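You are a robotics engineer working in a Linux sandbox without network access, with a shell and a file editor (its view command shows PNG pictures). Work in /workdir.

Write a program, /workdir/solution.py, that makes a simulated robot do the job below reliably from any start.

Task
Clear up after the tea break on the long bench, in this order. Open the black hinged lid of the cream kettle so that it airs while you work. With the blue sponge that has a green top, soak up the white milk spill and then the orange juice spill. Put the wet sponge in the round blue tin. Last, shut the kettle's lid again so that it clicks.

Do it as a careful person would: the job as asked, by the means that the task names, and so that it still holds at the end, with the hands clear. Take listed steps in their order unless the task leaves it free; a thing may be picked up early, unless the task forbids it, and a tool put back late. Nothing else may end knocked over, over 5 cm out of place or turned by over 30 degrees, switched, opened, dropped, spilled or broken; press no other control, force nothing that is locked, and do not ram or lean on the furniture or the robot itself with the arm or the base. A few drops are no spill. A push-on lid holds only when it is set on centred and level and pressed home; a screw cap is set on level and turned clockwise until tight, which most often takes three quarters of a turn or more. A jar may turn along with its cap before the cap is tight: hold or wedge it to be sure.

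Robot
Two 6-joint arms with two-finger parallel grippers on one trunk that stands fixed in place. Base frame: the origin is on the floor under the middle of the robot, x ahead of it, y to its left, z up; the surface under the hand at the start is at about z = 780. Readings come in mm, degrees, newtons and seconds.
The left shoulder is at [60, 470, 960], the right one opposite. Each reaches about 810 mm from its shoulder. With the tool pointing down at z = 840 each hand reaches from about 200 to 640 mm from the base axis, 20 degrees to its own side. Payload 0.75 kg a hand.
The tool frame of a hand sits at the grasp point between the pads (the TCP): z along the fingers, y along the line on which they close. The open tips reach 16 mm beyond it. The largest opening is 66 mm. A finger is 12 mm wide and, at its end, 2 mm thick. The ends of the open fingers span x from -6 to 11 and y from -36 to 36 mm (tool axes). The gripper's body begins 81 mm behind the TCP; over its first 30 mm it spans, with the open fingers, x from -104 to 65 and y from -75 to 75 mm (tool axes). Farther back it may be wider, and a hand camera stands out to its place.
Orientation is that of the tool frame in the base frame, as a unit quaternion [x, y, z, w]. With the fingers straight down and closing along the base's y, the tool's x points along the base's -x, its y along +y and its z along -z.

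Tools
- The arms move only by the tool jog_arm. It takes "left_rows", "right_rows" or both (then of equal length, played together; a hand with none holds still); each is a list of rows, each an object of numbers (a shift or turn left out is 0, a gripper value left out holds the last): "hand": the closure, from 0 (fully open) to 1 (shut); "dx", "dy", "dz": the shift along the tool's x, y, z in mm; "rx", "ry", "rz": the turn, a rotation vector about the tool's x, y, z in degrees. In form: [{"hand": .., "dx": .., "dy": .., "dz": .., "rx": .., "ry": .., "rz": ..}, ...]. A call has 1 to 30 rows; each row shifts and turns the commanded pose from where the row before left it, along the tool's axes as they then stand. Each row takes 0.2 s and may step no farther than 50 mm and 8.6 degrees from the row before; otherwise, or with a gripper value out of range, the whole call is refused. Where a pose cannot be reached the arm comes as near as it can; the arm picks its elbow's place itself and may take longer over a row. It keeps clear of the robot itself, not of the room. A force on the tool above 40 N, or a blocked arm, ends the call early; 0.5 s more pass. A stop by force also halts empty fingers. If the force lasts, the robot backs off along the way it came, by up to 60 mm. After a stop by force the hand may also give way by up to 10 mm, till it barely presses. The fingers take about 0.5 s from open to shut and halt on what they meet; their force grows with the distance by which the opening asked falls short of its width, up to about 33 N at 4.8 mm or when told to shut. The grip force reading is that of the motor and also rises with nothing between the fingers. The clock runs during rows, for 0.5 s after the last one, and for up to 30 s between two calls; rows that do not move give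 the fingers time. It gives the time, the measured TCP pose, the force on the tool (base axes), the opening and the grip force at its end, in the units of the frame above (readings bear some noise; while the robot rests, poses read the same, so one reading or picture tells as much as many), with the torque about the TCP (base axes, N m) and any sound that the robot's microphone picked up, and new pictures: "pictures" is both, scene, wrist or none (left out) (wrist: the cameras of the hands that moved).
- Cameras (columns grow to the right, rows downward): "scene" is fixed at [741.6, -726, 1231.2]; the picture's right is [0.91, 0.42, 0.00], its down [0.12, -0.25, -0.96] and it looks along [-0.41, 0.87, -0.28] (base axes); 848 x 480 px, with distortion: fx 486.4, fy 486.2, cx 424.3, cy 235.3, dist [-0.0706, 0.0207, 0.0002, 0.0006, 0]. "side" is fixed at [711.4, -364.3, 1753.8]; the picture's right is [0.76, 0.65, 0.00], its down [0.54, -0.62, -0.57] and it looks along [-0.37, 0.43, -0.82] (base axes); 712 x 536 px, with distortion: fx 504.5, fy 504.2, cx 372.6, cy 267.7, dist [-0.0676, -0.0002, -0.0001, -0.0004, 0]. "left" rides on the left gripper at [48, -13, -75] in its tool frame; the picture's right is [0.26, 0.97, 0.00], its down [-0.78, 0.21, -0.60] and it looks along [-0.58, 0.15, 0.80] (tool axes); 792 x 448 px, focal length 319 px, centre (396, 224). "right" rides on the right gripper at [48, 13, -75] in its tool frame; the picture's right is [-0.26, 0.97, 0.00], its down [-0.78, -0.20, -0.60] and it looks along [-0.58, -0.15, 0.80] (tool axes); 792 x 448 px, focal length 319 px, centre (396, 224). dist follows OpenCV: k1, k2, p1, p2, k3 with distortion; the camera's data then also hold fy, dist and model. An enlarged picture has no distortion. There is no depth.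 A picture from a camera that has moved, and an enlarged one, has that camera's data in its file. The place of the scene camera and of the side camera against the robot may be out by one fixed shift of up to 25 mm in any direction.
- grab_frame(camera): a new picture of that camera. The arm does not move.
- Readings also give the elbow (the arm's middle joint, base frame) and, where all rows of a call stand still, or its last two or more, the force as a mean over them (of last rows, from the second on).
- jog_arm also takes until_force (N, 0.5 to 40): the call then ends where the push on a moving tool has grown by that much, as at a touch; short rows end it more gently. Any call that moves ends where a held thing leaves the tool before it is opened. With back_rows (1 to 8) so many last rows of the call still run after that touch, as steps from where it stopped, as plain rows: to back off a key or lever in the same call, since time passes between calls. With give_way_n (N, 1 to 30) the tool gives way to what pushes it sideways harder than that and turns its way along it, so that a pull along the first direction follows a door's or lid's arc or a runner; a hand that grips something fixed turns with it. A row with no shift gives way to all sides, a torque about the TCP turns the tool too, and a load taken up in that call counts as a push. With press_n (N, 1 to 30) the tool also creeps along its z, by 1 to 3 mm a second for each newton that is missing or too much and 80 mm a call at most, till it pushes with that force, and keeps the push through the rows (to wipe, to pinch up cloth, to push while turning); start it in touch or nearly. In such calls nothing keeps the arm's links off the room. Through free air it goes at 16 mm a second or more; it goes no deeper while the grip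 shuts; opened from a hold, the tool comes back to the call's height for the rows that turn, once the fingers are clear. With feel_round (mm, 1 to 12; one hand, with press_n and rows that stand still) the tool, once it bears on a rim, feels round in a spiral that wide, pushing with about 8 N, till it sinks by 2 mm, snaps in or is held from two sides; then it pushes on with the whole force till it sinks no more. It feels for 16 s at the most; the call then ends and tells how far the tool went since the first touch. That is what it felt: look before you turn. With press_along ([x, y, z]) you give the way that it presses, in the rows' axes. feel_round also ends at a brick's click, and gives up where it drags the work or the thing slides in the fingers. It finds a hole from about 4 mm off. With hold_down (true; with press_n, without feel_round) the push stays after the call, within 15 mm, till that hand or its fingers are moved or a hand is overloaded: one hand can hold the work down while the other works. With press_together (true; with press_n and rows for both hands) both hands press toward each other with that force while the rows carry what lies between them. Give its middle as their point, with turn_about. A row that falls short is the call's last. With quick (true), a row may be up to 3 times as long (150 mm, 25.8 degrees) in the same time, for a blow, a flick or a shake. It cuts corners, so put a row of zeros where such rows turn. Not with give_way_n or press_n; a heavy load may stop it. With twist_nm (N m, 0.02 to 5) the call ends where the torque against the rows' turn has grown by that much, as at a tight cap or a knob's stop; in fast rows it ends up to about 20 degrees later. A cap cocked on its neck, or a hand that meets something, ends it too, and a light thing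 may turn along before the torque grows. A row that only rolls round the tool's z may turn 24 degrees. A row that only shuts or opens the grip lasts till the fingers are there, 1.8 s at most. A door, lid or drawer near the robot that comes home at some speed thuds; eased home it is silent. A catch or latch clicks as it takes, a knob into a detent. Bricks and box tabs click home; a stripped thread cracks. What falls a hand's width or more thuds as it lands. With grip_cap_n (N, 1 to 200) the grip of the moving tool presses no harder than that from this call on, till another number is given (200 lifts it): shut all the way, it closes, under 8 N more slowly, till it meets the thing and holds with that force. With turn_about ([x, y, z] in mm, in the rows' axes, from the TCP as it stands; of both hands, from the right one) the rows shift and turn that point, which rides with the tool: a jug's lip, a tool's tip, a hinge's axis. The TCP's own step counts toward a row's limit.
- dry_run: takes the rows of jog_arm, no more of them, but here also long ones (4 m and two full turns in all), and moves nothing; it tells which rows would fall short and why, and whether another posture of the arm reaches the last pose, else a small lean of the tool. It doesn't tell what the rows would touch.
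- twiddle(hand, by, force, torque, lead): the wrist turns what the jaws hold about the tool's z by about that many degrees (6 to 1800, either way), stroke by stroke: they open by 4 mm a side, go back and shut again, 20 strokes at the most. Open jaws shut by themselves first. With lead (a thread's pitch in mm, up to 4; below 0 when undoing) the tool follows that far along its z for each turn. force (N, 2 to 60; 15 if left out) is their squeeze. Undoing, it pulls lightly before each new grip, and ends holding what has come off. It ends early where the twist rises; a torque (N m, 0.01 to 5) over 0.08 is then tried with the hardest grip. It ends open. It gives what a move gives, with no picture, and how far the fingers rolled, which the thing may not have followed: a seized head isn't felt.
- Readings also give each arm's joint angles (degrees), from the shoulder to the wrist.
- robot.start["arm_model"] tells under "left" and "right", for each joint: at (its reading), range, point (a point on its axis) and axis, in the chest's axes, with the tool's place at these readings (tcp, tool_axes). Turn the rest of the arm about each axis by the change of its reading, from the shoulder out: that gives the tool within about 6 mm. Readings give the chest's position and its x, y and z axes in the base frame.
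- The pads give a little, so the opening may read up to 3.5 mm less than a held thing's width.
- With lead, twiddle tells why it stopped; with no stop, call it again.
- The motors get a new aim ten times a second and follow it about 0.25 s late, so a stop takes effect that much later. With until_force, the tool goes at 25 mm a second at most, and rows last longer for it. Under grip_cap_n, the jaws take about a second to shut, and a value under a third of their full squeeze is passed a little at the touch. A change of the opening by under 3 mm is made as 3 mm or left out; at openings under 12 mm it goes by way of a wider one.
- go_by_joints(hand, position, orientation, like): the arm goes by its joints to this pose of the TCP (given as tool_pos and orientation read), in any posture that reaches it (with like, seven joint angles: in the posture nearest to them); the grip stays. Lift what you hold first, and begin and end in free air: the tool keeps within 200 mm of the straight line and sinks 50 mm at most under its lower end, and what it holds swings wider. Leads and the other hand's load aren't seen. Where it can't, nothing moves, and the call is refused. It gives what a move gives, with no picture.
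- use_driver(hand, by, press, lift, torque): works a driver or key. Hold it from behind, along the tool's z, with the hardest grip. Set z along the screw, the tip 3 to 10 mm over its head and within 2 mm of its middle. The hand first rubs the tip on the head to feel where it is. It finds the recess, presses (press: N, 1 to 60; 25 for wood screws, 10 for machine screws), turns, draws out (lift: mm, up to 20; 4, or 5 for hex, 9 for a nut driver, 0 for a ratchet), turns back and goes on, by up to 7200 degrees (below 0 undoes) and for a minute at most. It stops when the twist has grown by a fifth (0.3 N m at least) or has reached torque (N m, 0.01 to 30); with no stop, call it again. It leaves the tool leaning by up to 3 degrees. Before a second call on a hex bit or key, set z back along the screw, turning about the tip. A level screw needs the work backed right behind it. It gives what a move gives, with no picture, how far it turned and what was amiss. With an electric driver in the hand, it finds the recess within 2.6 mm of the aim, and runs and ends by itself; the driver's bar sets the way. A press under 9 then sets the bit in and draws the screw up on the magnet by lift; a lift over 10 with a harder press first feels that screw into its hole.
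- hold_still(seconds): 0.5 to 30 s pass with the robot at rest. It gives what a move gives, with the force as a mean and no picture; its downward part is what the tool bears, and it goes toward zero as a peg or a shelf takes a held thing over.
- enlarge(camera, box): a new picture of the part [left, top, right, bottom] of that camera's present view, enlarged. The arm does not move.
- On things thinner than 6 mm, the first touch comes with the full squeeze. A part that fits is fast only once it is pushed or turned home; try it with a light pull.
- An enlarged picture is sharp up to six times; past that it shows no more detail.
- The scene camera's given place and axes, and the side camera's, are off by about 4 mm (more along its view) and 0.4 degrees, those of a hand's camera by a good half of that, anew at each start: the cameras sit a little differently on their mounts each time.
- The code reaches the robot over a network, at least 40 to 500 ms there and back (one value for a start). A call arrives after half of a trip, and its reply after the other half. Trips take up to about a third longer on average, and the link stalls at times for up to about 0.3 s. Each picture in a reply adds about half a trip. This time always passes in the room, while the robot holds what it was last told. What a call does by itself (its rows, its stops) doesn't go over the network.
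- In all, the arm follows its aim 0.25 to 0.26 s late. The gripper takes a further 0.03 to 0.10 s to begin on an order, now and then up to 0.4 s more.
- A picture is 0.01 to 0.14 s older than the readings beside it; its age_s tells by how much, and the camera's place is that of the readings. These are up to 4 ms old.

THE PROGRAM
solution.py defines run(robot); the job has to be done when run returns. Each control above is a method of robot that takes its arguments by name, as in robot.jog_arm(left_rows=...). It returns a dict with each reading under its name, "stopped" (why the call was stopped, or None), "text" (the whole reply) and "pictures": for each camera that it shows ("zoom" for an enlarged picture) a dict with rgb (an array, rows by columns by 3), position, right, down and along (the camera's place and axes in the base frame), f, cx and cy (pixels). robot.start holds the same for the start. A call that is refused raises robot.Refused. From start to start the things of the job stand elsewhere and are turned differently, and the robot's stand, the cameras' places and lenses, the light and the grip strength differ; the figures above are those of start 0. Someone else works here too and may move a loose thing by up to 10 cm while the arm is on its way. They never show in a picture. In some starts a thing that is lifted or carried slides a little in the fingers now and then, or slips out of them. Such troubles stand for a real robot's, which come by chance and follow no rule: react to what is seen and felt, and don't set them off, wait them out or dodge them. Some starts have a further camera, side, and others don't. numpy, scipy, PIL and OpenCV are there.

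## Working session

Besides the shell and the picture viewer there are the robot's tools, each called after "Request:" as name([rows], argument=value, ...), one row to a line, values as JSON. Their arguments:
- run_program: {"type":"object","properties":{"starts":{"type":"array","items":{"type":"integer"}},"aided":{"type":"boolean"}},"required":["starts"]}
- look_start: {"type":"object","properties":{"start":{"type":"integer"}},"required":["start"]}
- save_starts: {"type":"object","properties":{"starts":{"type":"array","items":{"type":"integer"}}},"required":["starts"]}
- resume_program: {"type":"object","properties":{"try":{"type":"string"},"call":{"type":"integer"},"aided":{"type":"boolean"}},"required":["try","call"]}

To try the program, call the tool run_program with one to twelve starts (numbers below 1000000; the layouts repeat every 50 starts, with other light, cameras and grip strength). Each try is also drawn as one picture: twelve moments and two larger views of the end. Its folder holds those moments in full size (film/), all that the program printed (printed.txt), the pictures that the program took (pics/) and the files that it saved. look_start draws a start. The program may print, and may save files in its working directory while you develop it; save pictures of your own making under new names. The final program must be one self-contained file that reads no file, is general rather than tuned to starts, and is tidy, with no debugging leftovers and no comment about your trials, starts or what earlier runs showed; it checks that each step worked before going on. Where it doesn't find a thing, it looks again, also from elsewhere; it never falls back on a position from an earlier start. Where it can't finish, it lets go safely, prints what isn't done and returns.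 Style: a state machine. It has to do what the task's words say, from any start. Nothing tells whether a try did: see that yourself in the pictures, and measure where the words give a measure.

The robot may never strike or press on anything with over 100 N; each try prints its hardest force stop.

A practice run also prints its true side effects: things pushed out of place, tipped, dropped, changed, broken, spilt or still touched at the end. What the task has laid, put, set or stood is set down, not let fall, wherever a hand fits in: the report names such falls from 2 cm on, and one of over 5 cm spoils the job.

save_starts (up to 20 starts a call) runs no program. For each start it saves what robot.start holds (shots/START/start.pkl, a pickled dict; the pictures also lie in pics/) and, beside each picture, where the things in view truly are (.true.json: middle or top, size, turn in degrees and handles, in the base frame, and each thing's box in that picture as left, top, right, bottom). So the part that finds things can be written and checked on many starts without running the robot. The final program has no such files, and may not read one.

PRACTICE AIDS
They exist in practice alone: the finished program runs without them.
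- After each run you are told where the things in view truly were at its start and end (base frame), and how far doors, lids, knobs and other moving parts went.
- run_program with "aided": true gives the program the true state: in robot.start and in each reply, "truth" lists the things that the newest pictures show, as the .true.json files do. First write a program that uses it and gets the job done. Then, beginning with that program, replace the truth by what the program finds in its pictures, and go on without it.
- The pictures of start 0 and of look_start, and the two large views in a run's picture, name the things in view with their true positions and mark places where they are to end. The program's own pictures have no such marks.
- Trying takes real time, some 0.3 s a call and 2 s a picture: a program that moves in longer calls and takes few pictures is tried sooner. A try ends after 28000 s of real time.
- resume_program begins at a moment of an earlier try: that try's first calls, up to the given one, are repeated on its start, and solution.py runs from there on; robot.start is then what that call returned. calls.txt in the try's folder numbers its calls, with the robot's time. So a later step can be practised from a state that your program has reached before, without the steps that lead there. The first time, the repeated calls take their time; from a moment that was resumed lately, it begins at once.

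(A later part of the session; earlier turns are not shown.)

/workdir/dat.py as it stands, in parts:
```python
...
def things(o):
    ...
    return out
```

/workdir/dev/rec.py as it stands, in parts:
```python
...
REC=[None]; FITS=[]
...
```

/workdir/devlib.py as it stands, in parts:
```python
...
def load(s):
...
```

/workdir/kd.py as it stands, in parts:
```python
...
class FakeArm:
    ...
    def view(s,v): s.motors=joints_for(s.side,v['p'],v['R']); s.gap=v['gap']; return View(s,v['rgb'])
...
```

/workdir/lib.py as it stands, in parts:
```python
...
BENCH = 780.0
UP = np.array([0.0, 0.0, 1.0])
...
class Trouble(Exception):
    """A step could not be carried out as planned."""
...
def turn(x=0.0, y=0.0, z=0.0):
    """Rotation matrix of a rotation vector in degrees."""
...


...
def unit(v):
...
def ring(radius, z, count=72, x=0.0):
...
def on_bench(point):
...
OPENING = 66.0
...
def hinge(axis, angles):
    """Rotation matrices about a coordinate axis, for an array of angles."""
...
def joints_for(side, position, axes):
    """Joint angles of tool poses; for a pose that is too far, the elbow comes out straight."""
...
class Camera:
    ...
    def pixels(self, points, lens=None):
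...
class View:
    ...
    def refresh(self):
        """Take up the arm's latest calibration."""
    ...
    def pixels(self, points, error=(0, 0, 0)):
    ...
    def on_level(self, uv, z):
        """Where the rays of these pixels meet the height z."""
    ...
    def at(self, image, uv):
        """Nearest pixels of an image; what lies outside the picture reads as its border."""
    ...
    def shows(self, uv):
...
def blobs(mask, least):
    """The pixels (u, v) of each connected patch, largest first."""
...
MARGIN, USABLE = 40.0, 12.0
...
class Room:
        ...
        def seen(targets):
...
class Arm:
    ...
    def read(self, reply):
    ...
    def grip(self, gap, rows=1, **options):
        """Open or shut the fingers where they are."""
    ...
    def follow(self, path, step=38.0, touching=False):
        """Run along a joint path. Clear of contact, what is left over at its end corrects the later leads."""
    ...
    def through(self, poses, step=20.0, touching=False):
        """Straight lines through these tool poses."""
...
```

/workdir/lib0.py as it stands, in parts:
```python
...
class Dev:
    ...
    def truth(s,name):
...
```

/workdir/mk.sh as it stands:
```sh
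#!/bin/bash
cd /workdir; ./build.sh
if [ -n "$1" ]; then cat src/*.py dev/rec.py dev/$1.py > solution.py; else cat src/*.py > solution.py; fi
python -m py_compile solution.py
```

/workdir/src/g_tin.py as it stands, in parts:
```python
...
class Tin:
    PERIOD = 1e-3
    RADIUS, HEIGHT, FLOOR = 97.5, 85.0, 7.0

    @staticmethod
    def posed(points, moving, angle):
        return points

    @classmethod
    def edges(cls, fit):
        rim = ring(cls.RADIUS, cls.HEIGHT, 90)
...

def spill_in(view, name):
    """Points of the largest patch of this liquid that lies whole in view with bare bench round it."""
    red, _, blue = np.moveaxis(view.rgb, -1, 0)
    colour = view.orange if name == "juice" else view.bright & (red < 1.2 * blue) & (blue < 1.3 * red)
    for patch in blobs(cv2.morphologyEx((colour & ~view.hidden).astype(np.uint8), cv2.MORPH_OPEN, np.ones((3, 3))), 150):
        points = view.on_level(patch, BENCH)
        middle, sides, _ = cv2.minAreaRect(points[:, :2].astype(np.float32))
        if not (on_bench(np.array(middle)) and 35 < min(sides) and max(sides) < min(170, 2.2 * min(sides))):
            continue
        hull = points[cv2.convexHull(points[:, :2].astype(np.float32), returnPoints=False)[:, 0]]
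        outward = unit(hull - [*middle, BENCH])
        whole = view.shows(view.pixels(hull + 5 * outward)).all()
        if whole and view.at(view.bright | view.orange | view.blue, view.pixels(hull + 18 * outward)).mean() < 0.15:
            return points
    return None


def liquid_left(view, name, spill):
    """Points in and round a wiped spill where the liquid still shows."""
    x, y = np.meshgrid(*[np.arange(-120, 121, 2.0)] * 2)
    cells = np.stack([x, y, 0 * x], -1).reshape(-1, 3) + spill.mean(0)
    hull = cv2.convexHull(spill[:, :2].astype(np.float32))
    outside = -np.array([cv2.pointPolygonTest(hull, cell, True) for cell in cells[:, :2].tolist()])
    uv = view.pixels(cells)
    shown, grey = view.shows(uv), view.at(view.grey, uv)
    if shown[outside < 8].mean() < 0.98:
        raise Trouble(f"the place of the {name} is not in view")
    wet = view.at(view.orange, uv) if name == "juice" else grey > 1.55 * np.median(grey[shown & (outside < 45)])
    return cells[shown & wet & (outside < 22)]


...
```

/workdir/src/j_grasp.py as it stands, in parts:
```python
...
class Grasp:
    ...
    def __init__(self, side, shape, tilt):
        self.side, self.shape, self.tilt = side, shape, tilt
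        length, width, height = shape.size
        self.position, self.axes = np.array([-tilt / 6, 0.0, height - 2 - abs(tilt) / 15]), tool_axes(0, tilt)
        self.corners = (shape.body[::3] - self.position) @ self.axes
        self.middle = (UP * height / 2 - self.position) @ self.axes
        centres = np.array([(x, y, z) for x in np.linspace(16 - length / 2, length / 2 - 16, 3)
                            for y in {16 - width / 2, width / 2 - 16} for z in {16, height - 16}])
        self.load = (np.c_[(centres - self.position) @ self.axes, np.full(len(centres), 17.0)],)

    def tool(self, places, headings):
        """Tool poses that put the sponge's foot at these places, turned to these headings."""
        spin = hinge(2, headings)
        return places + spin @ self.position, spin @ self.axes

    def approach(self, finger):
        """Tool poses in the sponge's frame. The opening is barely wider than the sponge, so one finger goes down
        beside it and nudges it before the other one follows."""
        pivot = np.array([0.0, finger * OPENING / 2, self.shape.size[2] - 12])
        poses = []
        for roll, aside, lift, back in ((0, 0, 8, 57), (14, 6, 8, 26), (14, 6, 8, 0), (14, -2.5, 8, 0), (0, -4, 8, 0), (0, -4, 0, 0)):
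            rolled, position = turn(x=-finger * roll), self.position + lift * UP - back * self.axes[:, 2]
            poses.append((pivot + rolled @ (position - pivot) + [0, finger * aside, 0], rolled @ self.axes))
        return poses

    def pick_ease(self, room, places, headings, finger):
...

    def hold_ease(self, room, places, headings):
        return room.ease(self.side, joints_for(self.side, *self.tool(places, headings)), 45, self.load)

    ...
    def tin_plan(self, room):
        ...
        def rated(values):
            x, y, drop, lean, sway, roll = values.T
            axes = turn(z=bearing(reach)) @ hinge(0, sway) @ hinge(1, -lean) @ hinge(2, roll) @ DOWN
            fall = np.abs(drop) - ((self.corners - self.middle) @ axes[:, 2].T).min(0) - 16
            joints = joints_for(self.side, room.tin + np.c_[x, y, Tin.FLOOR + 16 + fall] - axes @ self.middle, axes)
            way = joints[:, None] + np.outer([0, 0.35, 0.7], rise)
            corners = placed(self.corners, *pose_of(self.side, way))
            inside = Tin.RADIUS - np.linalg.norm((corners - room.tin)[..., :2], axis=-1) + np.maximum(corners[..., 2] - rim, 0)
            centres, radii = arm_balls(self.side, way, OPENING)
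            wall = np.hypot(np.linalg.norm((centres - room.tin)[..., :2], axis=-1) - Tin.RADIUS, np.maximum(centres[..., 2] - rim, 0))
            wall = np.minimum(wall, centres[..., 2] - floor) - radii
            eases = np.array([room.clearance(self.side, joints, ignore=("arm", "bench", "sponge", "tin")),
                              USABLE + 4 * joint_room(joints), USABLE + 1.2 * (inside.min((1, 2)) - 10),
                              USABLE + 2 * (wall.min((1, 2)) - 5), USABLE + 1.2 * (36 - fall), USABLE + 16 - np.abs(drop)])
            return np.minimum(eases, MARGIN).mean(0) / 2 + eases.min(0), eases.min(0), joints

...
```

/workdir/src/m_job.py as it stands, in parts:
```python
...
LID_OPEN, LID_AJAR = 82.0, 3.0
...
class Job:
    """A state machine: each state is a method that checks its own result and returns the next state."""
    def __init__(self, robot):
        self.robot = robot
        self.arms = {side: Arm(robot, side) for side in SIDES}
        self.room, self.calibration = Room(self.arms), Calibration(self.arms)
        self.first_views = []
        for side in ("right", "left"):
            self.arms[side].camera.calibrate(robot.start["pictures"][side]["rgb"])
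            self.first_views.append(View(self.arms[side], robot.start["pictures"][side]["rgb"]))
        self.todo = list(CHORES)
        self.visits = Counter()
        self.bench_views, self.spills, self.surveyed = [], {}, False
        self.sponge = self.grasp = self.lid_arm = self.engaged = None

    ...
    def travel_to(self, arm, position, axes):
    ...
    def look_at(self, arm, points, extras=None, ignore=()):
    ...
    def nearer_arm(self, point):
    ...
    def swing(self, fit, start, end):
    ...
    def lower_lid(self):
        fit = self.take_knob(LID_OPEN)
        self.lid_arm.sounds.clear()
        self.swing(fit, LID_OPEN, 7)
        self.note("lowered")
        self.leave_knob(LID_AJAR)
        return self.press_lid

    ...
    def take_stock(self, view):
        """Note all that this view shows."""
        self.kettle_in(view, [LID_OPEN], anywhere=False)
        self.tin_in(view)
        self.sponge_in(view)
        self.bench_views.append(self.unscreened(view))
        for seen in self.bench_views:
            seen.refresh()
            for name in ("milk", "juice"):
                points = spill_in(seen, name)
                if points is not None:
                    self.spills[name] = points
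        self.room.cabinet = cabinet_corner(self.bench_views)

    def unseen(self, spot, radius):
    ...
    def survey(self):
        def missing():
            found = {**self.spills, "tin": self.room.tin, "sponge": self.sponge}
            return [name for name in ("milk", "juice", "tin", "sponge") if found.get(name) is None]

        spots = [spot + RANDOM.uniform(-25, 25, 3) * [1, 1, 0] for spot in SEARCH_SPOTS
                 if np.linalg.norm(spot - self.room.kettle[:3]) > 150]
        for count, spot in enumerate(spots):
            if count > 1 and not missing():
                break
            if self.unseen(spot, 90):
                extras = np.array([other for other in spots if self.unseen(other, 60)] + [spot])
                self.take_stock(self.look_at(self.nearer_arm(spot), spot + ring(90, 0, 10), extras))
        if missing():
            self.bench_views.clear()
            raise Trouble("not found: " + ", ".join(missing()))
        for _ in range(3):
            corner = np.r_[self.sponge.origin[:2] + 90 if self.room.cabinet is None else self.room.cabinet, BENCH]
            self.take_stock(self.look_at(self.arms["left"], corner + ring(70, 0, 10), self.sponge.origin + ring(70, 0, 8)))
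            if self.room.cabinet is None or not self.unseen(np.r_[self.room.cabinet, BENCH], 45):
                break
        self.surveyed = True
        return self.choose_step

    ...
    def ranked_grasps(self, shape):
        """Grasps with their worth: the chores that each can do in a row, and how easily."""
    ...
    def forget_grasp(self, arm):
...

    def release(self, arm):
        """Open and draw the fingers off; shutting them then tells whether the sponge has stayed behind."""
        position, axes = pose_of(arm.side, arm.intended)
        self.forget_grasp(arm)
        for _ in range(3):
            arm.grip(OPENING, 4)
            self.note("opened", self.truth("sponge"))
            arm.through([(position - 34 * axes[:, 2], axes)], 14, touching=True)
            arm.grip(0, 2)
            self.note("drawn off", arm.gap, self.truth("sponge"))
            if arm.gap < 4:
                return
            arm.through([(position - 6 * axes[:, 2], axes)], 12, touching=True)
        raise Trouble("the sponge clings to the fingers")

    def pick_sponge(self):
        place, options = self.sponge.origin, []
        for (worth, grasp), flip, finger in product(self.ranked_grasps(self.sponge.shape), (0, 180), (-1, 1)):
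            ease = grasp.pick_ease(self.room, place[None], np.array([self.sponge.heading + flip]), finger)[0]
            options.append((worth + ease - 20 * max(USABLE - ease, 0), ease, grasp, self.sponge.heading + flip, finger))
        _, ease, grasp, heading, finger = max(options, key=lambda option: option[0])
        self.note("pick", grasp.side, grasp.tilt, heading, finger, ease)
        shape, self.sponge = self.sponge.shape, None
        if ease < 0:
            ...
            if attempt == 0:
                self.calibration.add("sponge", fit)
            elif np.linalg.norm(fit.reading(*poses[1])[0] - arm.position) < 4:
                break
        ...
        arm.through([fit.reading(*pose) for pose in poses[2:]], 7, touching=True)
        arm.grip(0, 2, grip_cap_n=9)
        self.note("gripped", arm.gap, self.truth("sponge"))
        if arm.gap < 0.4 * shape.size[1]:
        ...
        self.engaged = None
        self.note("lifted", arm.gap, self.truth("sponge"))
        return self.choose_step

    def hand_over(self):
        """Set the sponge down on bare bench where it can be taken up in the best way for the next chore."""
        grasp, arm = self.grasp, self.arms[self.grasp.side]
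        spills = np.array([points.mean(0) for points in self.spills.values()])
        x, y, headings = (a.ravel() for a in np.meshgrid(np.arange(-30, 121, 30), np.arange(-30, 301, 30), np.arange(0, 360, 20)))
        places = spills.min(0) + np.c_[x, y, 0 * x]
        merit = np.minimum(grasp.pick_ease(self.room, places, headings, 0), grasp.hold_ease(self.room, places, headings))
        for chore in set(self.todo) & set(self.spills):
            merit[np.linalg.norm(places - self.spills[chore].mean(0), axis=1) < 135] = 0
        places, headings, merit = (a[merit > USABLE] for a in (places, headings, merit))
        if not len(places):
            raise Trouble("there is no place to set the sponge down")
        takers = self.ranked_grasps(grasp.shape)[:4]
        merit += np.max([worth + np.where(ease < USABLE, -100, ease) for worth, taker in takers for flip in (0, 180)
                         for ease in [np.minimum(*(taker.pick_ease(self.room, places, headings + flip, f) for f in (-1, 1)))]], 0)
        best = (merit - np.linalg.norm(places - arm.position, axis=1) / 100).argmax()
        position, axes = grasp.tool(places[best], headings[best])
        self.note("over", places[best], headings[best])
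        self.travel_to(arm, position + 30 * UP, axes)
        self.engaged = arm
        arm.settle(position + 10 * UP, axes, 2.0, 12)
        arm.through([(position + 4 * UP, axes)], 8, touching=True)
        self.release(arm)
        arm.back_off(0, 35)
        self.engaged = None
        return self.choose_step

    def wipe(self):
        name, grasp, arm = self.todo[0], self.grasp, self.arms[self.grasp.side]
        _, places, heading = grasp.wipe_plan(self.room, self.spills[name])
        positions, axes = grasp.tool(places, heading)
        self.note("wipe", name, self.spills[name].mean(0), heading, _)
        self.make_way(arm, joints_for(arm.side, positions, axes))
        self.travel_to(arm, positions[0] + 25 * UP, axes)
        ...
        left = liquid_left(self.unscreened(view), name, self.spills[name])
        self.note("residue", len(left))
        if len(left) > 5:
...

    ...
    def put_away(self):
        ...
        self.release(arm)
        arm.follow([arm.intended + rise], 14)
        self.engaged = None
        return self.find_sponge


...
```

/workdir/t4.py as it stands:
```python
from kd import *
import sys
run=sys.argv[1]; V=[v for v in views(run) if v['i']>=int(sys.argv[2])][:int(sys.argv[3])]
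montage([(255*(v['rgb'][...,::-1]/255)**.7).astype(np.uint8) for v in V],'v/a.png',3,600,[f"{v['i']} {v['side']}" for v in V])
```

```bash
cd /workdir && cat > ed.py <<'EOF'
def sub(f,a,b,n=1):
    f='/workdir/src/'+f; s=open(f).read(); assert s.count(a)>=1,(f,a); open(f,'w').write(s.replace(a,b,n))
def between(f,a,b,new):
    f='/workdir/src/'+f; s=open(f).read(); i=s.index(a); j=s.index(b,i); open(f,'w').write(s[:i]+new+s[j:])
EOF
python - <<'EOF'
from ed import *
sub('g_tin.py','97.5, 85.0, 7.0','97.5, 85.0, 4.0')
between('g_tin.py','def spill_in(','def liquid_left','''def spills_in(view, name):
    """Patches of this liquid's colour with bare bench round them: their points, and whether the view shows all of them."""
    red, _, blue = np.moveaxis(view.rgb, -1, 0)
    colour = view.orange if name == "juice" else view.bright & (red < 1.2 * blue) & (blue < 1.3 * red)
    for patch in blobs(cv2.morphologyEx((colour & ~view.hidden).astype(np.uint8), cv2.MORPH_OPEN, np.ones((3, 3))), 150):
        points = view.on_level(patch, BENCH)
        middle, sides, _ = cv2.minAreaRect(points[:, :2].astype(np.float32))
        if not (on_bench(np.array(middle)) and 20 < min(sides) and max(sides) < 170):
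            continue
        hull = points[cv2.convexHull(points[:, :2].astype(np.float32), returnPoints=False)[:, 0]]
        outward = unit(hull - [*middle, BENCH])
        whole = view.shows(view.pixels(hull + 5 * outward)).all()
        bare = view.at((view.bright | view.orange | view.blue) & ~view.hidden, view.pixels(hull + 18 * outward)).mean() < 0.15
        if bare and (not whole or max(35, max(sides) / 2.2) < min(sides)):
            yield points, whole


''')
sub('j_grasp.py','height - 2 - abs(tilt) / 15','height - 4 - abs(tilt) / 15')
between('j_grasp.py','    def tool(self','    def approach','''    def tool(self, places, headings, lean=0.0):
        """Tool poses that stand the sponge at these places, turned to these headings; with a lean it stands on one end."""
        spin = hinge(2, headings) @ turn(y=-lean)
        return places + spin @ self.position + abs(np.sin(np.radians(lean))) * self.shape.size[0] / 2 * UP, spin @ self.axes

''')
sub('j_grasp.py','''    def hold_ease(self, room, places, headings):
        return room.ease(self.side, joints_for(self.side, *self.tool(places, headings)), 45, self.load)''','''    def hold_ease(self, room, places, headings, lean=0.0):
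        return room.ease(self.side, joints_for(self.side, *self.tool(places, headings, lean)), OPENING, self.load)''')
sub('j_grasp.py','USABLE + 1.2 * (36 - fall)','USABLE + 0.4 * (38 - fall)')
sub('j_grasp.py','return np.minimum(eases, MARGIN).mean(0) / 2 + eases.min(0)','return np.minimum(eases, MARGIN).mean(0) / 4 + eases.min(0)')
sub('m_job.py','self.bench_views, self.spills, self.surveyed = [], {}, False','self.bench_views, self.spills, self.glimpses, self.surveyed = [], {}, [], False')
sub('m_job.py','''        for seen in self.bench_views:
            seen.refresh()
            for name in ("milk", "juice"):
                points = spill_in(seen, name)
                if points is not None:
                    self.spills[name] = points
''','''        for seen, name in product(self.bench_views, ("milk", "juice")):
            seen.refresh()
            for points, whole in spills_in(seen, name):
                if whole:
                    self.spills[name] = points
                    break
                if seen is self.bench_views[-1]:
                    self.glimpses.append((name, points.mean(0)))
''')
between('m_job.py','        for count, spot in enumerate(spots):','        if missing():','''        while missing() and spots:
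            self.glimpses = [glimpse for glimpse in self.glimpses if glimpse[0] in missing()]
            spot = self.glimpses.pop(0)[1] if self.glimpses else spots.pop(0)
            if self.unseen(spot, 85):
                extras = np.array([other for other in spots if self.unseen(other, 60)] + [spot])
                self.take_stock(self.look_at(self.nearer_arm(spot), spot + ring(90, 0, 10), extras))
            if len(self.bench_views) > 18:
                break
''')
between('m_job.py','    def release(self, arm):','    def pick_sponge','''    def release(self, arm):
        self.forget_grasp(arm)
        arm.grip(OPENING, 5)
        self.note("opened", self.truth("sponge"))

''')
sub('m_job.py','grip_cap_n=9','grip_cap_n=6')
sub('m_job.py','self.swing(fit, LID_OPEN, 7)','self.swing(fit, LID_OPEN, LID_AJAR)')
between('m_job.py','    def hand_over(self):','    def wipe(self):','''    def hand_over(self):
        """Set the sponge down on bare bench where it can be taken up in the best way for the next chore.
        One end goes down first: the rest then settles out of the open fingers, which would snag it if it lay flat."""
        grasp, arm = self.grasp, self.arms[self.grasp.side]
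        spills = np.array([points.mean(0) for points in self.spills.values()])
        x, y, headings = (a.ravel() for a in np.meshgrid(np.arange(-30, 121, 30), np.arange(-30, 301, 30), np.arange(0, 360, 20)))
        places = spills.min(0) + np.c_[x, y, 0 * x]
        leans = (20, -20)
        eases = np.array([np.minimum(*(grasp.hold_ease(self.room, places + up * UP, headings, lean) for up in (0, 50)))
                          for lean in leans])
        for chore in set(self.todo) & set(self.spills):
            eases[:, np.linalg.norm(places - self.spills[chore].mean(0), axis=1) < 135] = 0
        usable = eases.max(0) > USABLE
        if not usable.any():
            raise Trouble("there is no place to set the sponge down")
        places, headings, eases = places[usable], headings[usable], eases[:, usable]
        worths = [worth + np.where(ease < USABLE, -100, ease)
                  for worth, taker in self.ranked_grasps(grasp.shape)[:4] for flip in (0, 180)
                  for ease in [np.minimum(*(taker.pick_ease(self.room, places, headings + flip, f) for f in (-1, 1)))]]
        best = (eases.max(0) + np.max(worths, 0) - np.linalg.norm(places - arm.position, axis=1) / 100).argmax()
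        position, axes = grasp.tool(places[best], headings[best], leans[eases[:, best].argmax()])
        self.note("over", places[best], headings[best], leans[eases[:, best].argmax()])
        self.travel_to(arm, position + 25 * UP, axes)
        self.engaged = arm
        arm.through([(position, axes)], 8, touching=True)
        self.note("low", self.truth("sponge"))
        self.release(arm)
        arm.through([(position + 50 * UP, axes)], 14)
        self.note("drawn off", self.truth("sponge"))
        self.engaged = None
        return self.choose_step

''')
sub('m_job.py','''        arm.follow([arm.intended + rise], 14)
''','''        arm.follow([joints + rise], 14)
        self.note("drawn off", self.truth("sponge"), self.truth("biscuit tin"))
''')
sub('m_job.py','''self.note("lifted", arm.gap, self.truth("sponge"))''','''self.note("lifted", arm.gap, self.held())''')
sub('m_job.py','''self.note("gripped", arm.gap, self.truth("sponge"))''','''self.note("gripped", arm.gap, (self.truth("sponge") - arm.position) @ arm.axes - grasp.middle if REC[0].T else "")''')
sub('m_job.py','''self.note("residue", len(left))''','''self.note("residue", len(left), arm.gap, self.held())''')
EOF
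cat >> dev/rec.py <<'EOF'
def _held(self):
    if 'sponge' not in REC[0].T: return ''
    a=self.arms[self.grasp.side]; return (self.truth('sponge')-a.position)@a.axes-self.grasp.middle
Job.held=_held
EOF
./mk.sh d2
```

```text
(no output)
```

Request:
run_program(starts=[14,30,36,28], aided=true)

```text
start 14: the program ran to its end; ended at 351 s after 128 calls; force stops 0; side effects: kettle was pushed out of place; picture: runs/018_start14/film.png
truly, at the start (base frame, mm): kettle lid middle [381.0, -403.0, 979.0], turned to -0.0 degrees (shut 0.0, open 82.0); sponge middle [294.0, 160.0, 796.0]; biscuit tin middle [636.0, -227.0, 822.0], turned -106.0 degrees; old television middle [672.0, 490.0, 1272.0], turned -90.0 degrees; kettle middle [380.0, -431.0, 878.0], turned -90.0 degrees; kettle switch middle [283.0, -455.0, 802.0], turned to -0.0 degrees (shut 0.0, open 14.0)
truly, at the end (base frame, mm): kettle lid middle [380.0, -378.0, 982.0], turned to 2.9 degrees (shut 0.0, open 82.0); sponge middle [634.0, -246.0, 816.0]; biscuit tin middle [636.0, -227.0, 822.0], turned -106.0 degrees; kettle middle [354.0, -388.0, 878.0], turned -158.0 degrees; old television middle [672.0, 490.0, 1272.0], turned -90.0 degrees; yellow pot middle [400.0, -590.0, 830.0], turned -180.0 degrees; kettle switch middle [295.0, -308.0, 802.0], turned to 0.0 degrees (shut 0.0, open 14.0)
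truly, parts that move: kettle lid turns from 0 (shut) to 82 (open) degrees: -0 at the start, -0 to 81.8 on the way, 2.9 at the end; kettle switch turns from 0 (shut) to 14 (open) degrees: -0 at the start, -0 to -0 on the way, 0 at the end
raise_lid: the kettle is not where it was
press_lid: the right arm does not reach that far
press_lid: the right arm does not reach that far
press_lid: the right arm does not reach that far
press_lid: the right arm does not reach that far
press_lid: the right arm does not reach that far
Not done: shut the kettle's lid

start 30: the program ran to its end; ended at 351 s after 135 calls; force stops 0; side effects: none; picture: runs/018_start30/film.png
truly, at the start (base frame, mm): kettle lid middle [431.0, -353.0, 979.0], turned to -0.0 degrees (shut 0.0, open 82.0); sponge middle [342.0, 218.0, 796.0]; biscuit tin middle [682.0, -306.0, 822.0], turned -171.0 degrees; kettle middle [430.0, -381.0, 878.0], turned -90.0 degrees; kettle switch middle [333.0, -405.0, 802.0], turned to -0.0 degrees (shut 0.0, open 14.0); old television middle [722.0, 540.0, 1272.0], turned -90.0 degrees; yellow pot middle [450.0, -540.0, 830.0], turned -180.0 degrees
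truly, at the end (base frame, mm): kettle lid middle [431.0, -357.0, 979.0], turned to -0.0 degrees (shut 0.0, open 82.0); sponge middle [678.0, -298.0, 800.0]; biscuit tin middle [682.0, -303.0, 822.0], turned -172.0 degrees; kettle middle [431.0, -385.0, 878.0], turned -89.0 degrees; kettle switch middle [335.0, -410.0, 802.0], turned to 0.0 degrees (shut 0.0, open 14.0); yellow pot middle [450.0, -540.0, 830.0], turned -180.0 degrees; old television middle [722.0, 540.0, 1272.0], turned -90.0 degrees
truly, parts that move: kettle lid turns from 0 (shut) to 82 (open) degrees: -0 at the start, -0 to 81.9 on the way, -0 at the end; kettle switch turns from 0 (shut) to 14 (open) degrees: -0 at the start, -0 to -0 on the way, 0 at the end
pick_sponge: the sponge is not where it was
All done.

start 36: the program ran to its end; ended at 294 s after 133 calls; force stops 17, the hardest at 62 N; side effects: none; picture: runs/018_start36/film.png
truly, at the start (base frame, mm): kettle lid middle [330.0, -254.0, 979.0], turned to -0.0 degrees (shut 0.0, open 82.0); sponge middle [389.0, 244.0, 796.0]; biscuit tin middle [544.0, -79.0, 822.0], turned -6.0 degrees; kettle middle [330.0, -282.0, 878.0], turned -90.0 degrees; old television middle [623.0, 640.0, 1272.0], turned -90.0 degrees; kettle switch middle [233.0, -306.0, 802.0], turned to -0.0 degrees (shut 0.0, open 14.0); yellow pot middle [350.0, -440.0, 830.0], turned 180.0 degrees
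truly, at the end (base frame, mm): kettle lid middle [332.0, -306.0, 1036.0], turned to 82.0 degrees (shut 0.0, open 82.0); sponge middle [389.0, 244.0, 796.0]; biscuit tin middle [544.0, -79.0, 822.0], turned -6.0 degrees; yellow pot middle [350.0, -440.0, 830.0], turned 180.0 degrees; kettle middle [330.0, -284.0, 878.0], turned -87.0 degrees; kettle switch middle [235.0, -313.0, 802.0], turned to 0.0 degrees (shut 0.0, open 14.0)
truly, parts that move: kettle lid turns from 0 (shut) to 82 (open) degrees: -0 at the start, -0 to 82 on the way, 82 at the end; kettle switch turns from 0 (shut) to 14 (open) degrees: -0 at the start, -0 to -0 on the way, 0 at the end
nge: the left arm stopped in row 9 (left hand): the force on the tool passed its limit at 55 N (the readings are from after the stop); the commanded pose is now the measured one
find_sponge: the left arm stopped in row 4 (left hand): the force on the tool passed its limit at 40 N (the readings are from after the stop); the commanded pose is now the measured one
pick_sponge: the left arm stopped in row 4 (left hand): the force on the tool passed its limit at 48 N (the readings are from after the stop); the commanded pose is now the measured one
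pick_sponge: the left arm stopped in row 4 (left hand): the force on the tool passed its limit at 46 N (the readings are from after the stop); the commanded pose is now the measured one
pick_sponge: the left arm stopped in row 19 (left hand): the force on the tool passed its limit at 62 N (the readings are from after the stop); the commanded pose is now the measured one
pick_sponge: the left arm stopped in row 9 (left hand): the force on the tool passed its limit at 50 N (the readings are from after the stop); the commanded pose is now the measured one
pick_sponge: the left arm stopped in row 9 (left hand): the force on the tool passed its limit at 60 N (the readings are from after the stop); the commanded pose is now the measured one
pick_sponge: the left arm stopped in row 4 (left hand): the force on the tool passed its limit at 42 N (the readings are from after the stop); the commanded pose is now the measured one
pick_sponge: the left arm stopped in row 4 (left hand): the force on the tool passed its limit at 45 N (the readings are from after the stop); the commanded pose is now the measured one
pick_sponge: the left arm stopped in row 4 (left hand): the force on the tool passed its limit at 54 N (the readings are from after the stop); the commanded pose is now the measured one
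pick_sponge: the left arm stopped in row 4 (left hand): the force on the tool passed its limit at 53 N (the readings are from after the stop); the commanded pose is now the measured one
pick_sponge: the left arm stopped in row 4 (left hand): the force on the tool passed its limit at 46 N (the readings are from after the stop); the commanded pose is now the measured one
park: the left arm stopped in row 3 (left hand): the force on the tool passed its limit at 40 N (the readings are from after the stop); the commanded pose is now the measured one
Not done: soak up the milk; soak up the juice; put the sponge in the tin; shut the kettle's lid

start 28: the program ran to its end; ended at 419 s after 185 calls; force stops 0; side effects: none; picture: runs/018_start28/film.png
truly, at the start (base frame, mm): kettle lid middle [430.0, -254.0, 979.0], turned to -0.0 degrees (shut 0.0, open 82.0); sponge middle [337.0, 177.0, 796.0]; biscuit tin middle [681.0, -94.0, 822.0], turned -150.0 degrees; kettle middle [430.0, -282.0, 878.0], turned -90.0 degrees; kettle switch middle [333.0, -306.0, 802.0], turned to -0.0 degrees (shut 0.0, open 14.0)
truly, at the end (base frame, mm): kettle lid middle [429.0, -259.0, 979.0], turned to -0.0 degrees (shut 0.0, open 82.0); sponge middle [662.0, -99.0, 816.0]; biscuit tin middle [681.0, -94.0, 822.0], turned -150.0 degrees; yellow pot middle [450.0, -440.0, 830.0], turned 180.0 degrees; kettle switch middle [335.0, -316.0, 802.0], turned to 0.0 degrees (shut 0.0, open 14.0); kettle middle [430.0, -287.0, 878.0], turned -87.0 degrees
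truly, parts that move: kettle lid turns from 0 (shut) to 82 (open) degrees: -0 at the start, -0 to 81.9 on the way, -0 at the end; kettle switch turns from 0 (shut) to 14 (open) degrees: -0 at the start, -0 to -0 on the way, 0 at the end
pick_sponge: the sponge is not where it was
pick_sponge: the sponge is not where it was
pick_sponge: the fingers missed the sponge
All done.
```

```bash
cd /workdir; for r in runs/018_*; do echo == $r; grep -v -E "tip|levered|knob|trial|tinfit" $r/notes.txt | cut -c1-150; done
```

```text
== runs/018_start14
[19] 42s TROUBLE raise_lid the kettle is not where it was [294 160 796] | lid 58.90 [-37 38 5] -70
[30] 72s stock r {milk: [-6, 200], juice: [98, 351]} T [253 148] S None C [93 501] 
[32] 76s stock r {milk: [-5, 206], juice: [98, 351]} T [253 148] S [-76 550] C [93 519] 
[34] 86s stock l {milk: [-8, 207], juice: [94, 353]} T [252 149] S [-97 545] C [93 519] 
[34] 86s pick left 0 166.25 1 40.00 
[37] 94s sponge [300.4 164.5 781.2 167.5 1.4 -1 ] 0.68 136 [294 160 796] 
[40] 98s sponge [294.5 162.4 777.1 166.4 -2 1.9] 0.61 176 [294 160 796] 
[42] 101s sponge [294.3 162 776.3 166.4 -2.5 1.6] 0.61 151 [294 160 796] 
[44] 110s gripped 26.40 [7.3 4.6 -23.8] 
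[45] 111s lifted 26.40 [7.2 3.8 -22.8] 
[46] 113s over [346.7 105.9 780 ] 60 20 
[49] 127s low [338 86 831] 
[50] 129s opened [346 99 813] 
[51] 131s drawn off [346 99 813] 
[66] 165s pick right 30 67.60 -1 40.00 
[69] 174s sponge [342.1 95 776.5 67.6 0.8 0.8] 0.88 120 [346 99 813] 
[72] 179s sponge [344 95.5 777.8 67.4 1 0.4] 0.88 121 [346 99 813] 
[74] 188s gripped 23.80 [-7.7 -0.6 -4.6] 
[75] 189s lifted 23.80 [-7.4 -1 -4.7] 
[76] 190s wipe milk [376.7 -164.1 780 ] -25.99 37.83 
[80] 213s wiped 23.80 -4.95 [340 -199 814] 
[84] 222s residue 0 23.80 [-3.9 -0.1 -6.4] 
[85] 224s wipe juice [479.5 -17.3 780 ] 47.18 39.00 
[89] 245s wiped 23.80 -5.98 [505 -58 812] 
[92] 252s residue 0 23.80 [-8 -0.1 -4.1] 
[93] 254s tin [636.8 -221.3 780 ] [636 -227 822] 16.45 [22.3 41.8 70.6 4.3 40.1 -36 ] 
[98] 270s low [636.5 -223.9 780 ] miss [1.6 0.2 4.6] aim [632.8 -231.9 831.4] [633 -232 835] 
[99] 272s opened [634 -245 816] 
[100] 275s drawn off [634 -246 816] [636 -227 822] 
[117] 317s lowered | lid 4.00 [-26 43 0] -68
[119] 320s TROUBLE press_lid the right arm does not reach that far [634 -246 816] | lid 2.90 [-26 43 0] -68
[122] 326s TROUBLE press_lid the right arm does not reach that far [634 -246 816] 
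[123] 330s TROUBLE press_lid the right arm does not reach that far [634 -246 816] 
[124] 333s TROUBLE press_lid the right arm does not reach that far [634 -246 816] 
[125] 337s TROUBLE press_lid the right arm does not reach that far [634 -246 816] 
== runs/018_start28
[26] 52s swung | lid 81.90 [0 -4 0] 2
[32] 62s stock r {milk: [-2, 239], juice: [108, 390]} T [254 162] S [-86 447] C None 
[34] 67s stock l {milk: [-2, 239], juice: [123, 378]} T [254 162] S [-82 468] C [99 543] 
[34] 67s pick left 30 71.05 -1 40.00 
[37] 72s sponge [348.6 198.2 777.7 71.9 2.6 0.5] 0.24 177 [337 177 796] 
[37] 72s TROUBLE pick_sponge the sponge is not where it was [337 177 796] 
[42] 80s pick left 30 70.61 -1 40.00 
[45] 85s sponge [346.1 177.8 773.6 70.5 0.9 0.4] 0.57 129 [337 177 796] 
[45] 85s TROUBLE pick_sponge the sponge is not where it was [337 177 796] 
[50] 92s pick left 30 70.27 -1 40.00 
[53] 97s sponge [342.3 184.4 774.7 70 1.1 -1.1] 0.67 212 [337 177 796] 
[55] 100s sponge [343.4 185.6 781.4 70.8 1.7 0.8] 0.47 253 [337 177 796] 
[57] 108s gripped 26.20 [9.9 4.1 -26.7] 
[58] 109s lifted 26.00 [10 3.3 -26.2] 
[59] 110s wipe milk [449.2 -29.9 780 ] -52.10 39.00 
[62] 129s wiped 26.20 -0.23 [395 -33 812] 
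[65] 135s residue 3 26.20 [4.9 -12.8 -21.3] 
[66] 136s wipe juice [573.5 109.7 780 ] -15.05 38.67 
[69] 152s wiped 26.20 -0.17 [526 76 812] 
[72] 158s residue 96 26.00 [6.3 -12.2 -22.7] 
[73] 159s wipe juice [573.2 111.7 780 ] -4.92 31.47 
[77] 177s wiped 26.20 -0.46 [530 70 812] 
[80] 184s residue 17 26.00 [6.7 -10.9 -23.7] 
[81] 185s wipe juice [573.2 112 780 ] -4.90 30.18 
[85] 204s wiped 26.00 0.13 [529 70 812] 
[88] 211s residue 0 26.00 [6.3 -10.7 -22.2] 
[89] 212s over [419.2 30.1 780 ] 240 20 
[91] 223s low [422 37 826] 
[92] 225s opened [413 24 812] 
[93] 227s drawn off [414 24 812] 
[95] 230s pick right 40 36.94 1 40.00 
[99] 244s sponge [416.5 38.3 767.6 35.7 5.5 -3.4] 0.63 83 [414 24 812] 
[101] 248s sponge [408.9 39.3 764.1 38.7 3.3 -2.7] 0.56 97 [414 24 812] 
[106] 252s sponge [388 28.7 766.6 40 4.1 -0 ] 0.54 83 [414 24 812] 
[108] 255s sponge [378.9 21.1 773.2 32.6 -0.2 -2.2] 0.55 97 [414 24 812] 
[114] 268s gripped 0.00 [-21.8 -2.1 27.7] 
[114] 268s TROUBLE pick_sponge the fingers missed the sponge [410 34 813] 
[119] 277s pick right -20 215.37 -1 40.00 
[123] 291s sponge [419.3 35.7 779.2 215.8 0.1 -0.4] 0.86 160 [414 27 812] 
[128] 297s sponge [420.5 36.1 783.4 215.6 -1.1 -0.8] 0.81 181 [414 27 812] 
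[133] 302s sponge [420.6 32.8 779.1 215.7 -2 -1.8] 0.77 200 [414 27 812] 
[135] 304s sponge [420.3 35.6 782.5 215.6 -1 -1.1] 0.85 181 [414 27 812] 
[141] 316s gripped 25.80 [-7.7 3.5 -8.7] 
[142] 318s lifted 24.40 [-6.3 2.8 -8.9] 
[143] 319s tin [705 -106.5 780 ] [681 -94 822] 16.20 [33.8 61.5 36.2 -18.5 48.6 -150.5] 
[147] 331s tin [684.8 -75.8 780 ] [681 -94 822] 16.91 [35.2 62.4 33.3 -10 51.1 -161.2] 
[152] 345s low [686.1 -76.4 780 ] miss [0.7 -0.3 3.5] aim [660.7 -85 829.3] [650 -104 837] 
[153] 346s opened [662 -99 816] 
[154] 349s drawn off [662 -99 816] [681 -94 822] 
[171] 391s lowered | lid 4.40 [0 -5 0] 3
[182] 408s pressed 9 | lid -0.00 [0 -5 0] 3
== runs/018_start30
[27] 58s swung | lid 77.00 [0 -4 0] 1
[33] 71s stock r {juice: [95, 392]} T None S [-100 585] C [112 533] 
[36] 81s stock r {juice: [96, 392], milk: [-8, 239]} T [253 59] S [-100 585] C [76 545] 
[38] 87s stock l {juice: [88, 387], milk: [-14, 233]} T [253 59] S [-107 570] C [76 545] 
[38] 87s pick left 40 349.78 -1 12.35 
[41] 96s sponge [344.5 238.1 779.5 353.8 0.4 -2.9] 0.86 215 [342 218 796] 
[41] 96s TROUBLE pick_sponge the sponge is not where it was [342 218 796] 
[46] 106s pick left 40 -9.73 -1 26.88 
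[49] 115s sponge [348 239.6 779.8 -6.3 -0.1 -2 ] 0.85 220 [342 218 796] 
[51] 118s sponge [336.7 221.8 780.3 -11.5 -0.9 -0.7] 0.70 246 [342 218 796] 
[53] 125s gripped 54.10 [-6.4 -3.4 0.6] 
[54] 126s lifted 54.10 [-5.9 -3.6 0.3] 
[55] 128s wipe milk [411.8 -122.3 780 ] -59.29 25.87 
[58] 146s wiped 54.10 -5.29 [383 -128 798] 
[61] 153s residue 0 54.10 [-12.2 6.6 1.8] 
[62] 154s wipe juice [514.1 32.5 780 ] -13.93 38.50 
[65] 170s wiped 54.10 2.37 [505 12 804] 
[68] 176s residue 224 54.10 [-5.8 -1.9 -0.6] 
[69] 177s wipe juice [515 29.7 780 ] -14.06 38.50 
[72] 192s wiped 54.10 -2.59 [506 12 799] 
[75] 199s residue 0 54.10 [-7.6 -1.6 0.4] 
[76] 201s over [381.8 -32.3 780 ] 240 -20 
[78] 213s low [388 -39 815] 
[79] 214s opened [390 -37 796] 
[80] 217s drawn off [372 -29 796] 
[82] 220s pick right 0 57.04 -1 40.00 
[86] 235s sponge [367 -28 777 57.1 0.3 1 ] 0.91 136 [372 -29 796] 
[91] 242s sponge [367.7 -30.9 778.5 57 0.3 0.2] 0.82 155 [372 -29 796] 
[93] 250s gripped 52.70 [-3.5 -2.5 -2 ] 
[94] 252s lifted 49.60 [-2.9 -2.7 0.1] 
[95] 253s tin [678.8 -295.7 780 ] [682 -306 822] 19.65 [24.8 56.8 46.2 -26.7 65.2 -112.5] 
[101] 272s low [682.1 -302.8 780 ] miss [0.3 -0.4 -1.5] aim [666.1 -293.5 817.4] [671 -293 817] 
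[102] 274s opened [678 -298 800] 
[103] 277s drawn off [678 -298 800] [682 -303 822] 
[119] 319s lowered | lid 5.60 [1 -4 0] 1
[132] 340s pressed 9 | lid -0.00 [1 -4 0] 1
== runs/018_start36
[21] 52s swung | lid 81.00 [0 -2 0] 3
[27] 63s stock r {milk: [-6, 237], juice: [99, 388]} T [209 180] S [77 474] C [94 640] 
[29] 71s stock l {milk: [-5, 237], juice: [102, 388]} T [209 180] S [72 499] C None 
[29] 71s pick left 0 96.13 -1 40.00 
[30] 78s TROUBLE pick_sponge the left arm stopped in row 19 (left hand): the arm was blocked (hand on something outside); the commanded pose is now th
[32] 81s pick left 0 95.57 -1 40.00 
[33] 86s TROUBLE pick_sponge the left arm stopped in row 8 (left hand): the force on the tool passed its limit at 52 N (the readings are from after th
[35] 89s pick left 0 96.09 -1 40.00 
[36] 92s TROUBLE pick_sponge the left arm stopped in row 5 (left hand): the force on the tool passed its limit at 59 N (the readings are from after th
[39] 97s pick left 0 95.57 -1 40.00 
[42] 104s sponge [386.5 239.4 777.1 95.6 0.4 0 ] 0.85 180 [389 244 796] 
[43] 106s TROUBLE pick_sponge the left arm stopped in row 4 (left hand): the force on the tool passed its limit at 46 N (the readings are from after t
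[48] 114s pick left 0 95.32 -1 40.00 
[51] 120s sponge [383.2 237.4 779.8 95.3 -1.5 1.2] 0.90 119 [389 244 796] 
[52] 123s TROUBLE pick_sponge the left arm stopped in row 4 (left hand): the force on the tool passed its limit at 43 N (the readings are from after t
[57] 130s pick left 0 95.76 -1 40.00 
[58] 134s TROUBLE pick_sponge the left arm stopped in row 9 (left hand): the force on the tool passed its limit at 55 N (the readings are from after t
[59] 136s TROUBLE find_sponge the left arm stopped in row 4 (left hand): the force on the tool passed its limit at 40 N (the readings are from after t
[61] 139s pick left 0 95.39 -1 40.00 
[64] 147s sponge [383.1 237.9 779.7 95.4 -1.3 0.8] 0.90 119 [389 244 796] 
[65] 150s TROUBLE pick_sponge the left arm stopped in row 4 (left hand): the force on the tool passed its limit at 48 N (the readings are from after t
[70] 157s pick left 0 95.60 -1 40.00 
[73] 165s sponge [383.4 237.9 780.1 95.5 -1.3 0.5] 0.90 138 [389 244 796] 
[74] 168s TROUBLE pick_sponge the left arm stopped in row 4 (left hand): the force on the tool passed its limit at 46 N (the readings are from after t
[79] 174s pick left 0 -84.43 -1 40.00 
[80] 181s TROUBLE pick_sponge the left arm stopped in row 19 (left hand): the force on the tool passed its limit at 62 N (the readings are from after 
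[82] 185s pick left 0 95.22 -1 40.00 
[83] 191s TROUBLE pick_sponge the left arm stopped in row 9 (left hand): the force on the tool passed its limit at 50 N (the readings are from after t
[85] 194s pick left 0 95.84 -1 40.00 
[86] 200s TROUBLE pick_sponge the left arm stopped in row 9 (left hand): the force on the tool passed its limit at 60 N (the readings are from after t
[88] 203s pick left 0 94.92 -1 40.00 
[91] 212s sponge [381.5 239.5 780 95.5 -1 0.8] 0.88 145 [389 244 796] 
[92] 214s TROUBLE pick_sponge the left arm stopped in row 4 (left hand): the force on the tool passed its limit at 42 N (the readings are from after t
[97] 221s pick left 0 95.41 -1 40.00 
[100] 228s sponge [382 241.6 779.5 95.4 0.1 0.3] 0.87 191 [389 244 796] 
[101] 231s TROUBLE pick_sponge the left arm stopped in row 4 (left hand): the force on the tool passed its limit at 45 N (the readings are from after 
[106] 237s pick left 0 95.37 -1 40.00 
[109] 244s sponge [382.2 240.5 779.7 95.5 -0.6 0.1] 0.89 143 [389 244 796] 
[110] 247s TROUBLE pick_sponge the left arm stopped in row 4 (left hand): the force on the tool passed its limit at 54 N (the readings are from after 
[115] 254s pick left 0 95.47 -1 40.00 
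[118] 263s sponge [381.4 240.2 779.7 95.4 -1.2 0.3] 0.89 139 [389 244 796] 
[119] 266s TROUBLE pick_sponge the left arm stopped in row 4 (left hand): the force on the tool passed its limit at 53 N (the readings are from after 
[124] 273s pick left 0 95.36 -1 40.00 
[127] 282s sponge [381.1 242.2 779.8 95.5 0 0.3] 0.87 189 [389 244 796] 
[128] 286s TROUBLE pick_sponge the left arm stopped in row 4 (left hand): the force on the tool passed its limit at 46 N (the readings are from after 
[132] 290s TROUBLE park the left arm stopped in row 3 (left hand): the force on the tool passed its limit at 40 N (the readings are from after the sto
```

```bash
cd /workdir && head -8 runs/018_start14/notes.txt; head -8 runs/018_start14/fits.txt; python - <<'EOF'
from kd import *
log=pickle.load(open('runs/018_start14/log.pkl','rb'))
for i in range(0,21):
    n,k,o=log[i]; T=things(o)
    print(i,len(k.get('right_rows',[])),np.array(o['right_tool_pos']),np.array(o['right_joint angles'])[[0,1,3,4,5,6]].round(),o['right_finger_gap'],np.array(o['right_force']).round(),*([T['kettle lid']['now']] if 'kettle lid' in T else []),*([T['kettle']['centre'],T['kettle']['yaw']] if 'kettle' in T else []))
EOF
python t4.py runs/018_start14 1 6
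```

```text
[12] 22s tip [43.1 -0.2 185.7] | lid -0.00 [0 0 0] 0
[14] 31s levered | lid 11.20 [0 -1 0] 1
[19] 42s TROUBLE raise_lid the kettle is not where it was [294 160 796] | lid 58.90 [-37 38 5] -70
[30] 72s tinfit [628.6 -217.7 782.2 -9  0.9 1.5] 0.84 86 | lid 81.80 [-26 44 0] -68
[30] 72s stock r {milk: [-6, 200], juice: [98, 351]} T [253 148] S None C [93 501] 
[32] 76s tinfit [628.2 -213.8 777.6 4.2 0.4 1.5] 0.81 66 
[32] 76s stock r {milk: [-5, 206], juice: [98, 351]} T [253 148] S [-76 550] C [93 519] 
[34] 86s tinfit [627.3 -223.9 772.6 40.6 1.7 -0.9] 0.77 152 
0 [393.5 -399 781.8 85.4 0.6 -0.7 -2.7] 0.69 213 tip [52.5 152.6 382.4]
3 [389.2 -392.1 779.2 93.7 0.7 0.3 -0.6] 0.75 187 tip [69.9 -6.2 247.6]
7 [388.9 -393.8 778.8 93  0 -0.3 -0.5] 0.76 176 tip [57.2 3.1 218.8]
10 [388.2 -393.3 779.7 93.6 0.5 0.4 -1.2] 0.70 175 tip [55.7 3.7 213.9]
19 none
24 none
26 none
28 [385.1 -370.6 784.4 21.9 0.3 0.3 80.9] 0.73 192 tip [-103.5 2.1 405.8]
0 0 [ 243.1 -341.  1185.1] [ 35. -20.  86.  -0. 115.  35.] 66.0 [ 1.  0. -0.] -0.0 [380.0, -431.0, 878.0] -90.0
1 6 [ 387.9 -325.5 1051.1] [ 36.   5.  89. -22.  96.  38.] 66.0 [ 1. -0.  6.] -0.0 [380.0, -431.0, 878.0] -90.0
2 1 [ 388.2 -325.2 1050.1] [ 36.   5.  89. -22.  96.  38.] 0.0 [2. 2. 5.] -0.0 [380.0, -431.0, 878.0] -90.0
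3 1 [ 388.2 -325.2 1049.9] [ 36.   5.  89. -22.  96.  38.] 0.0 [2. 2. 4.] -0.0 [380.0, -431.0, 878.0] -90.0
4 4 [ 379.4 -338.9 1015.9] [ 36.   2. 101. -25.  86.  34.] 0.0 [14.  8.  2.] -0.0 [380.0, -431.0, 878.0] -90.0
5 1 [ 377.3 -340.6 1016.6] [ 36.   1. 101. -25.  87.  34.] 0.0 [ 5.  3. -5.] -0.0 [380.0, -431.0, 878.0] -90.0
6 1 [ 379.3 -339.2 1018.3] [ 36.   1. 101. -25.  87.  34.] 0.0 [ 1.  2. -8.] -0.0 [380.0, -431.0, 878.0] -90.0
7 1 [ 379.8 -339.5 1019.1] [ 36.   1. 100. -25.  86.  34.] 0.0 [-0.  0. -8.] -0.0 [380.0, -431.0, 878.0] -90.0
8 1 [ 378.9 -341.9 1017.4] [ 36.   1. 100. -24.  87.  34.] 0.0 [-11.  -7.  -5.] -0.0 [380.0, -431.0, 878.0] -90.0
9 1 [ 379.4 -341.3 1015.3] [ 36.   2. 101. -24.  87.  33.] 0.0 [3. 0. 6.] -0.0 [380.0, -431.0, 878.0] -90.0
10 1 [ 379.3 -341.3 1014.9] [ 36.   2. 101. -24.  87.  33.] 0.0 [ 2. -0.  5.] -0.0 [380.0, -431.0, 878.0] -90.0
11 6 [ 383.6 -353.9  986.2] [ 34.   2. 106. -26.  80.  34.] 0.0 [ 3.  6. 14.] -0.0 [380.0, -431.0, 878.0] -90.0
12 1 [ 383.6 -353.9  986.2] [ 34.   2. 106. -26.  80.  34.] 0.0 [ 2.  6. 13.] -0.0 [380.0, -431.0, 878.0] -90.0
13 1 [ 383.6 -353.9  986.3] [ 34.   2. 106. -26.  80.  34.] 0.0 [-2.  3. 10.] 0.0 [380.0, -431.0, 878.0] -90.0
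14 8 [ 384.3 -347.1 1001.1] [ 42.   8. 101. -38.  92.  41.] 16.6 [-12.  -8.   7.] 11.2 [380.0, -432.0, 878.0] -89.0
15 2 [ 385.6 -347.4  998.8] [ 41.   9. 101. -38.  92.  41.] 0.0 [-7. -8.  3.] 1.3 [381.0, -430.0, 878.0] -89.0
16 6 [ 375.5 -322.1 1038. ] [ 43.   7.  94. -34.  98.  39.] 0.0 [-10. -14.  -7.] 23.5 [371.0, -395.0, 878.0] -89.0
17 16 [ 377.6 -396.5 1086. ] [ 6. -5. 92. 11. 95. 90.] 0.0 [6. 5. 3.] 63.5 [358.0, -391.0, 878.0] -163.0
18 1 [ 378.5 -398.9 1087.6] [ 6. -6. 92. 12. 95. 91.] 65.6 [8. 2. 6.] 58.9 [343.0, -393.0, 883.0] -160.0
19 1 [ 378.4 -398.9 1087.5] [ 6. -6. 92. 12. 95. 91.] 65.6 [6. 2. 7.] 58.9 [343.0, -393.0, 883.0] -160.0
20 1 [ 378.3 -399.2 1087.5] [ 6. -6. 92. 12. 95. 91.] 65.6 [7. 3. 6.] 58.8 [343.0, -393.0, 883.0] -158.0
```

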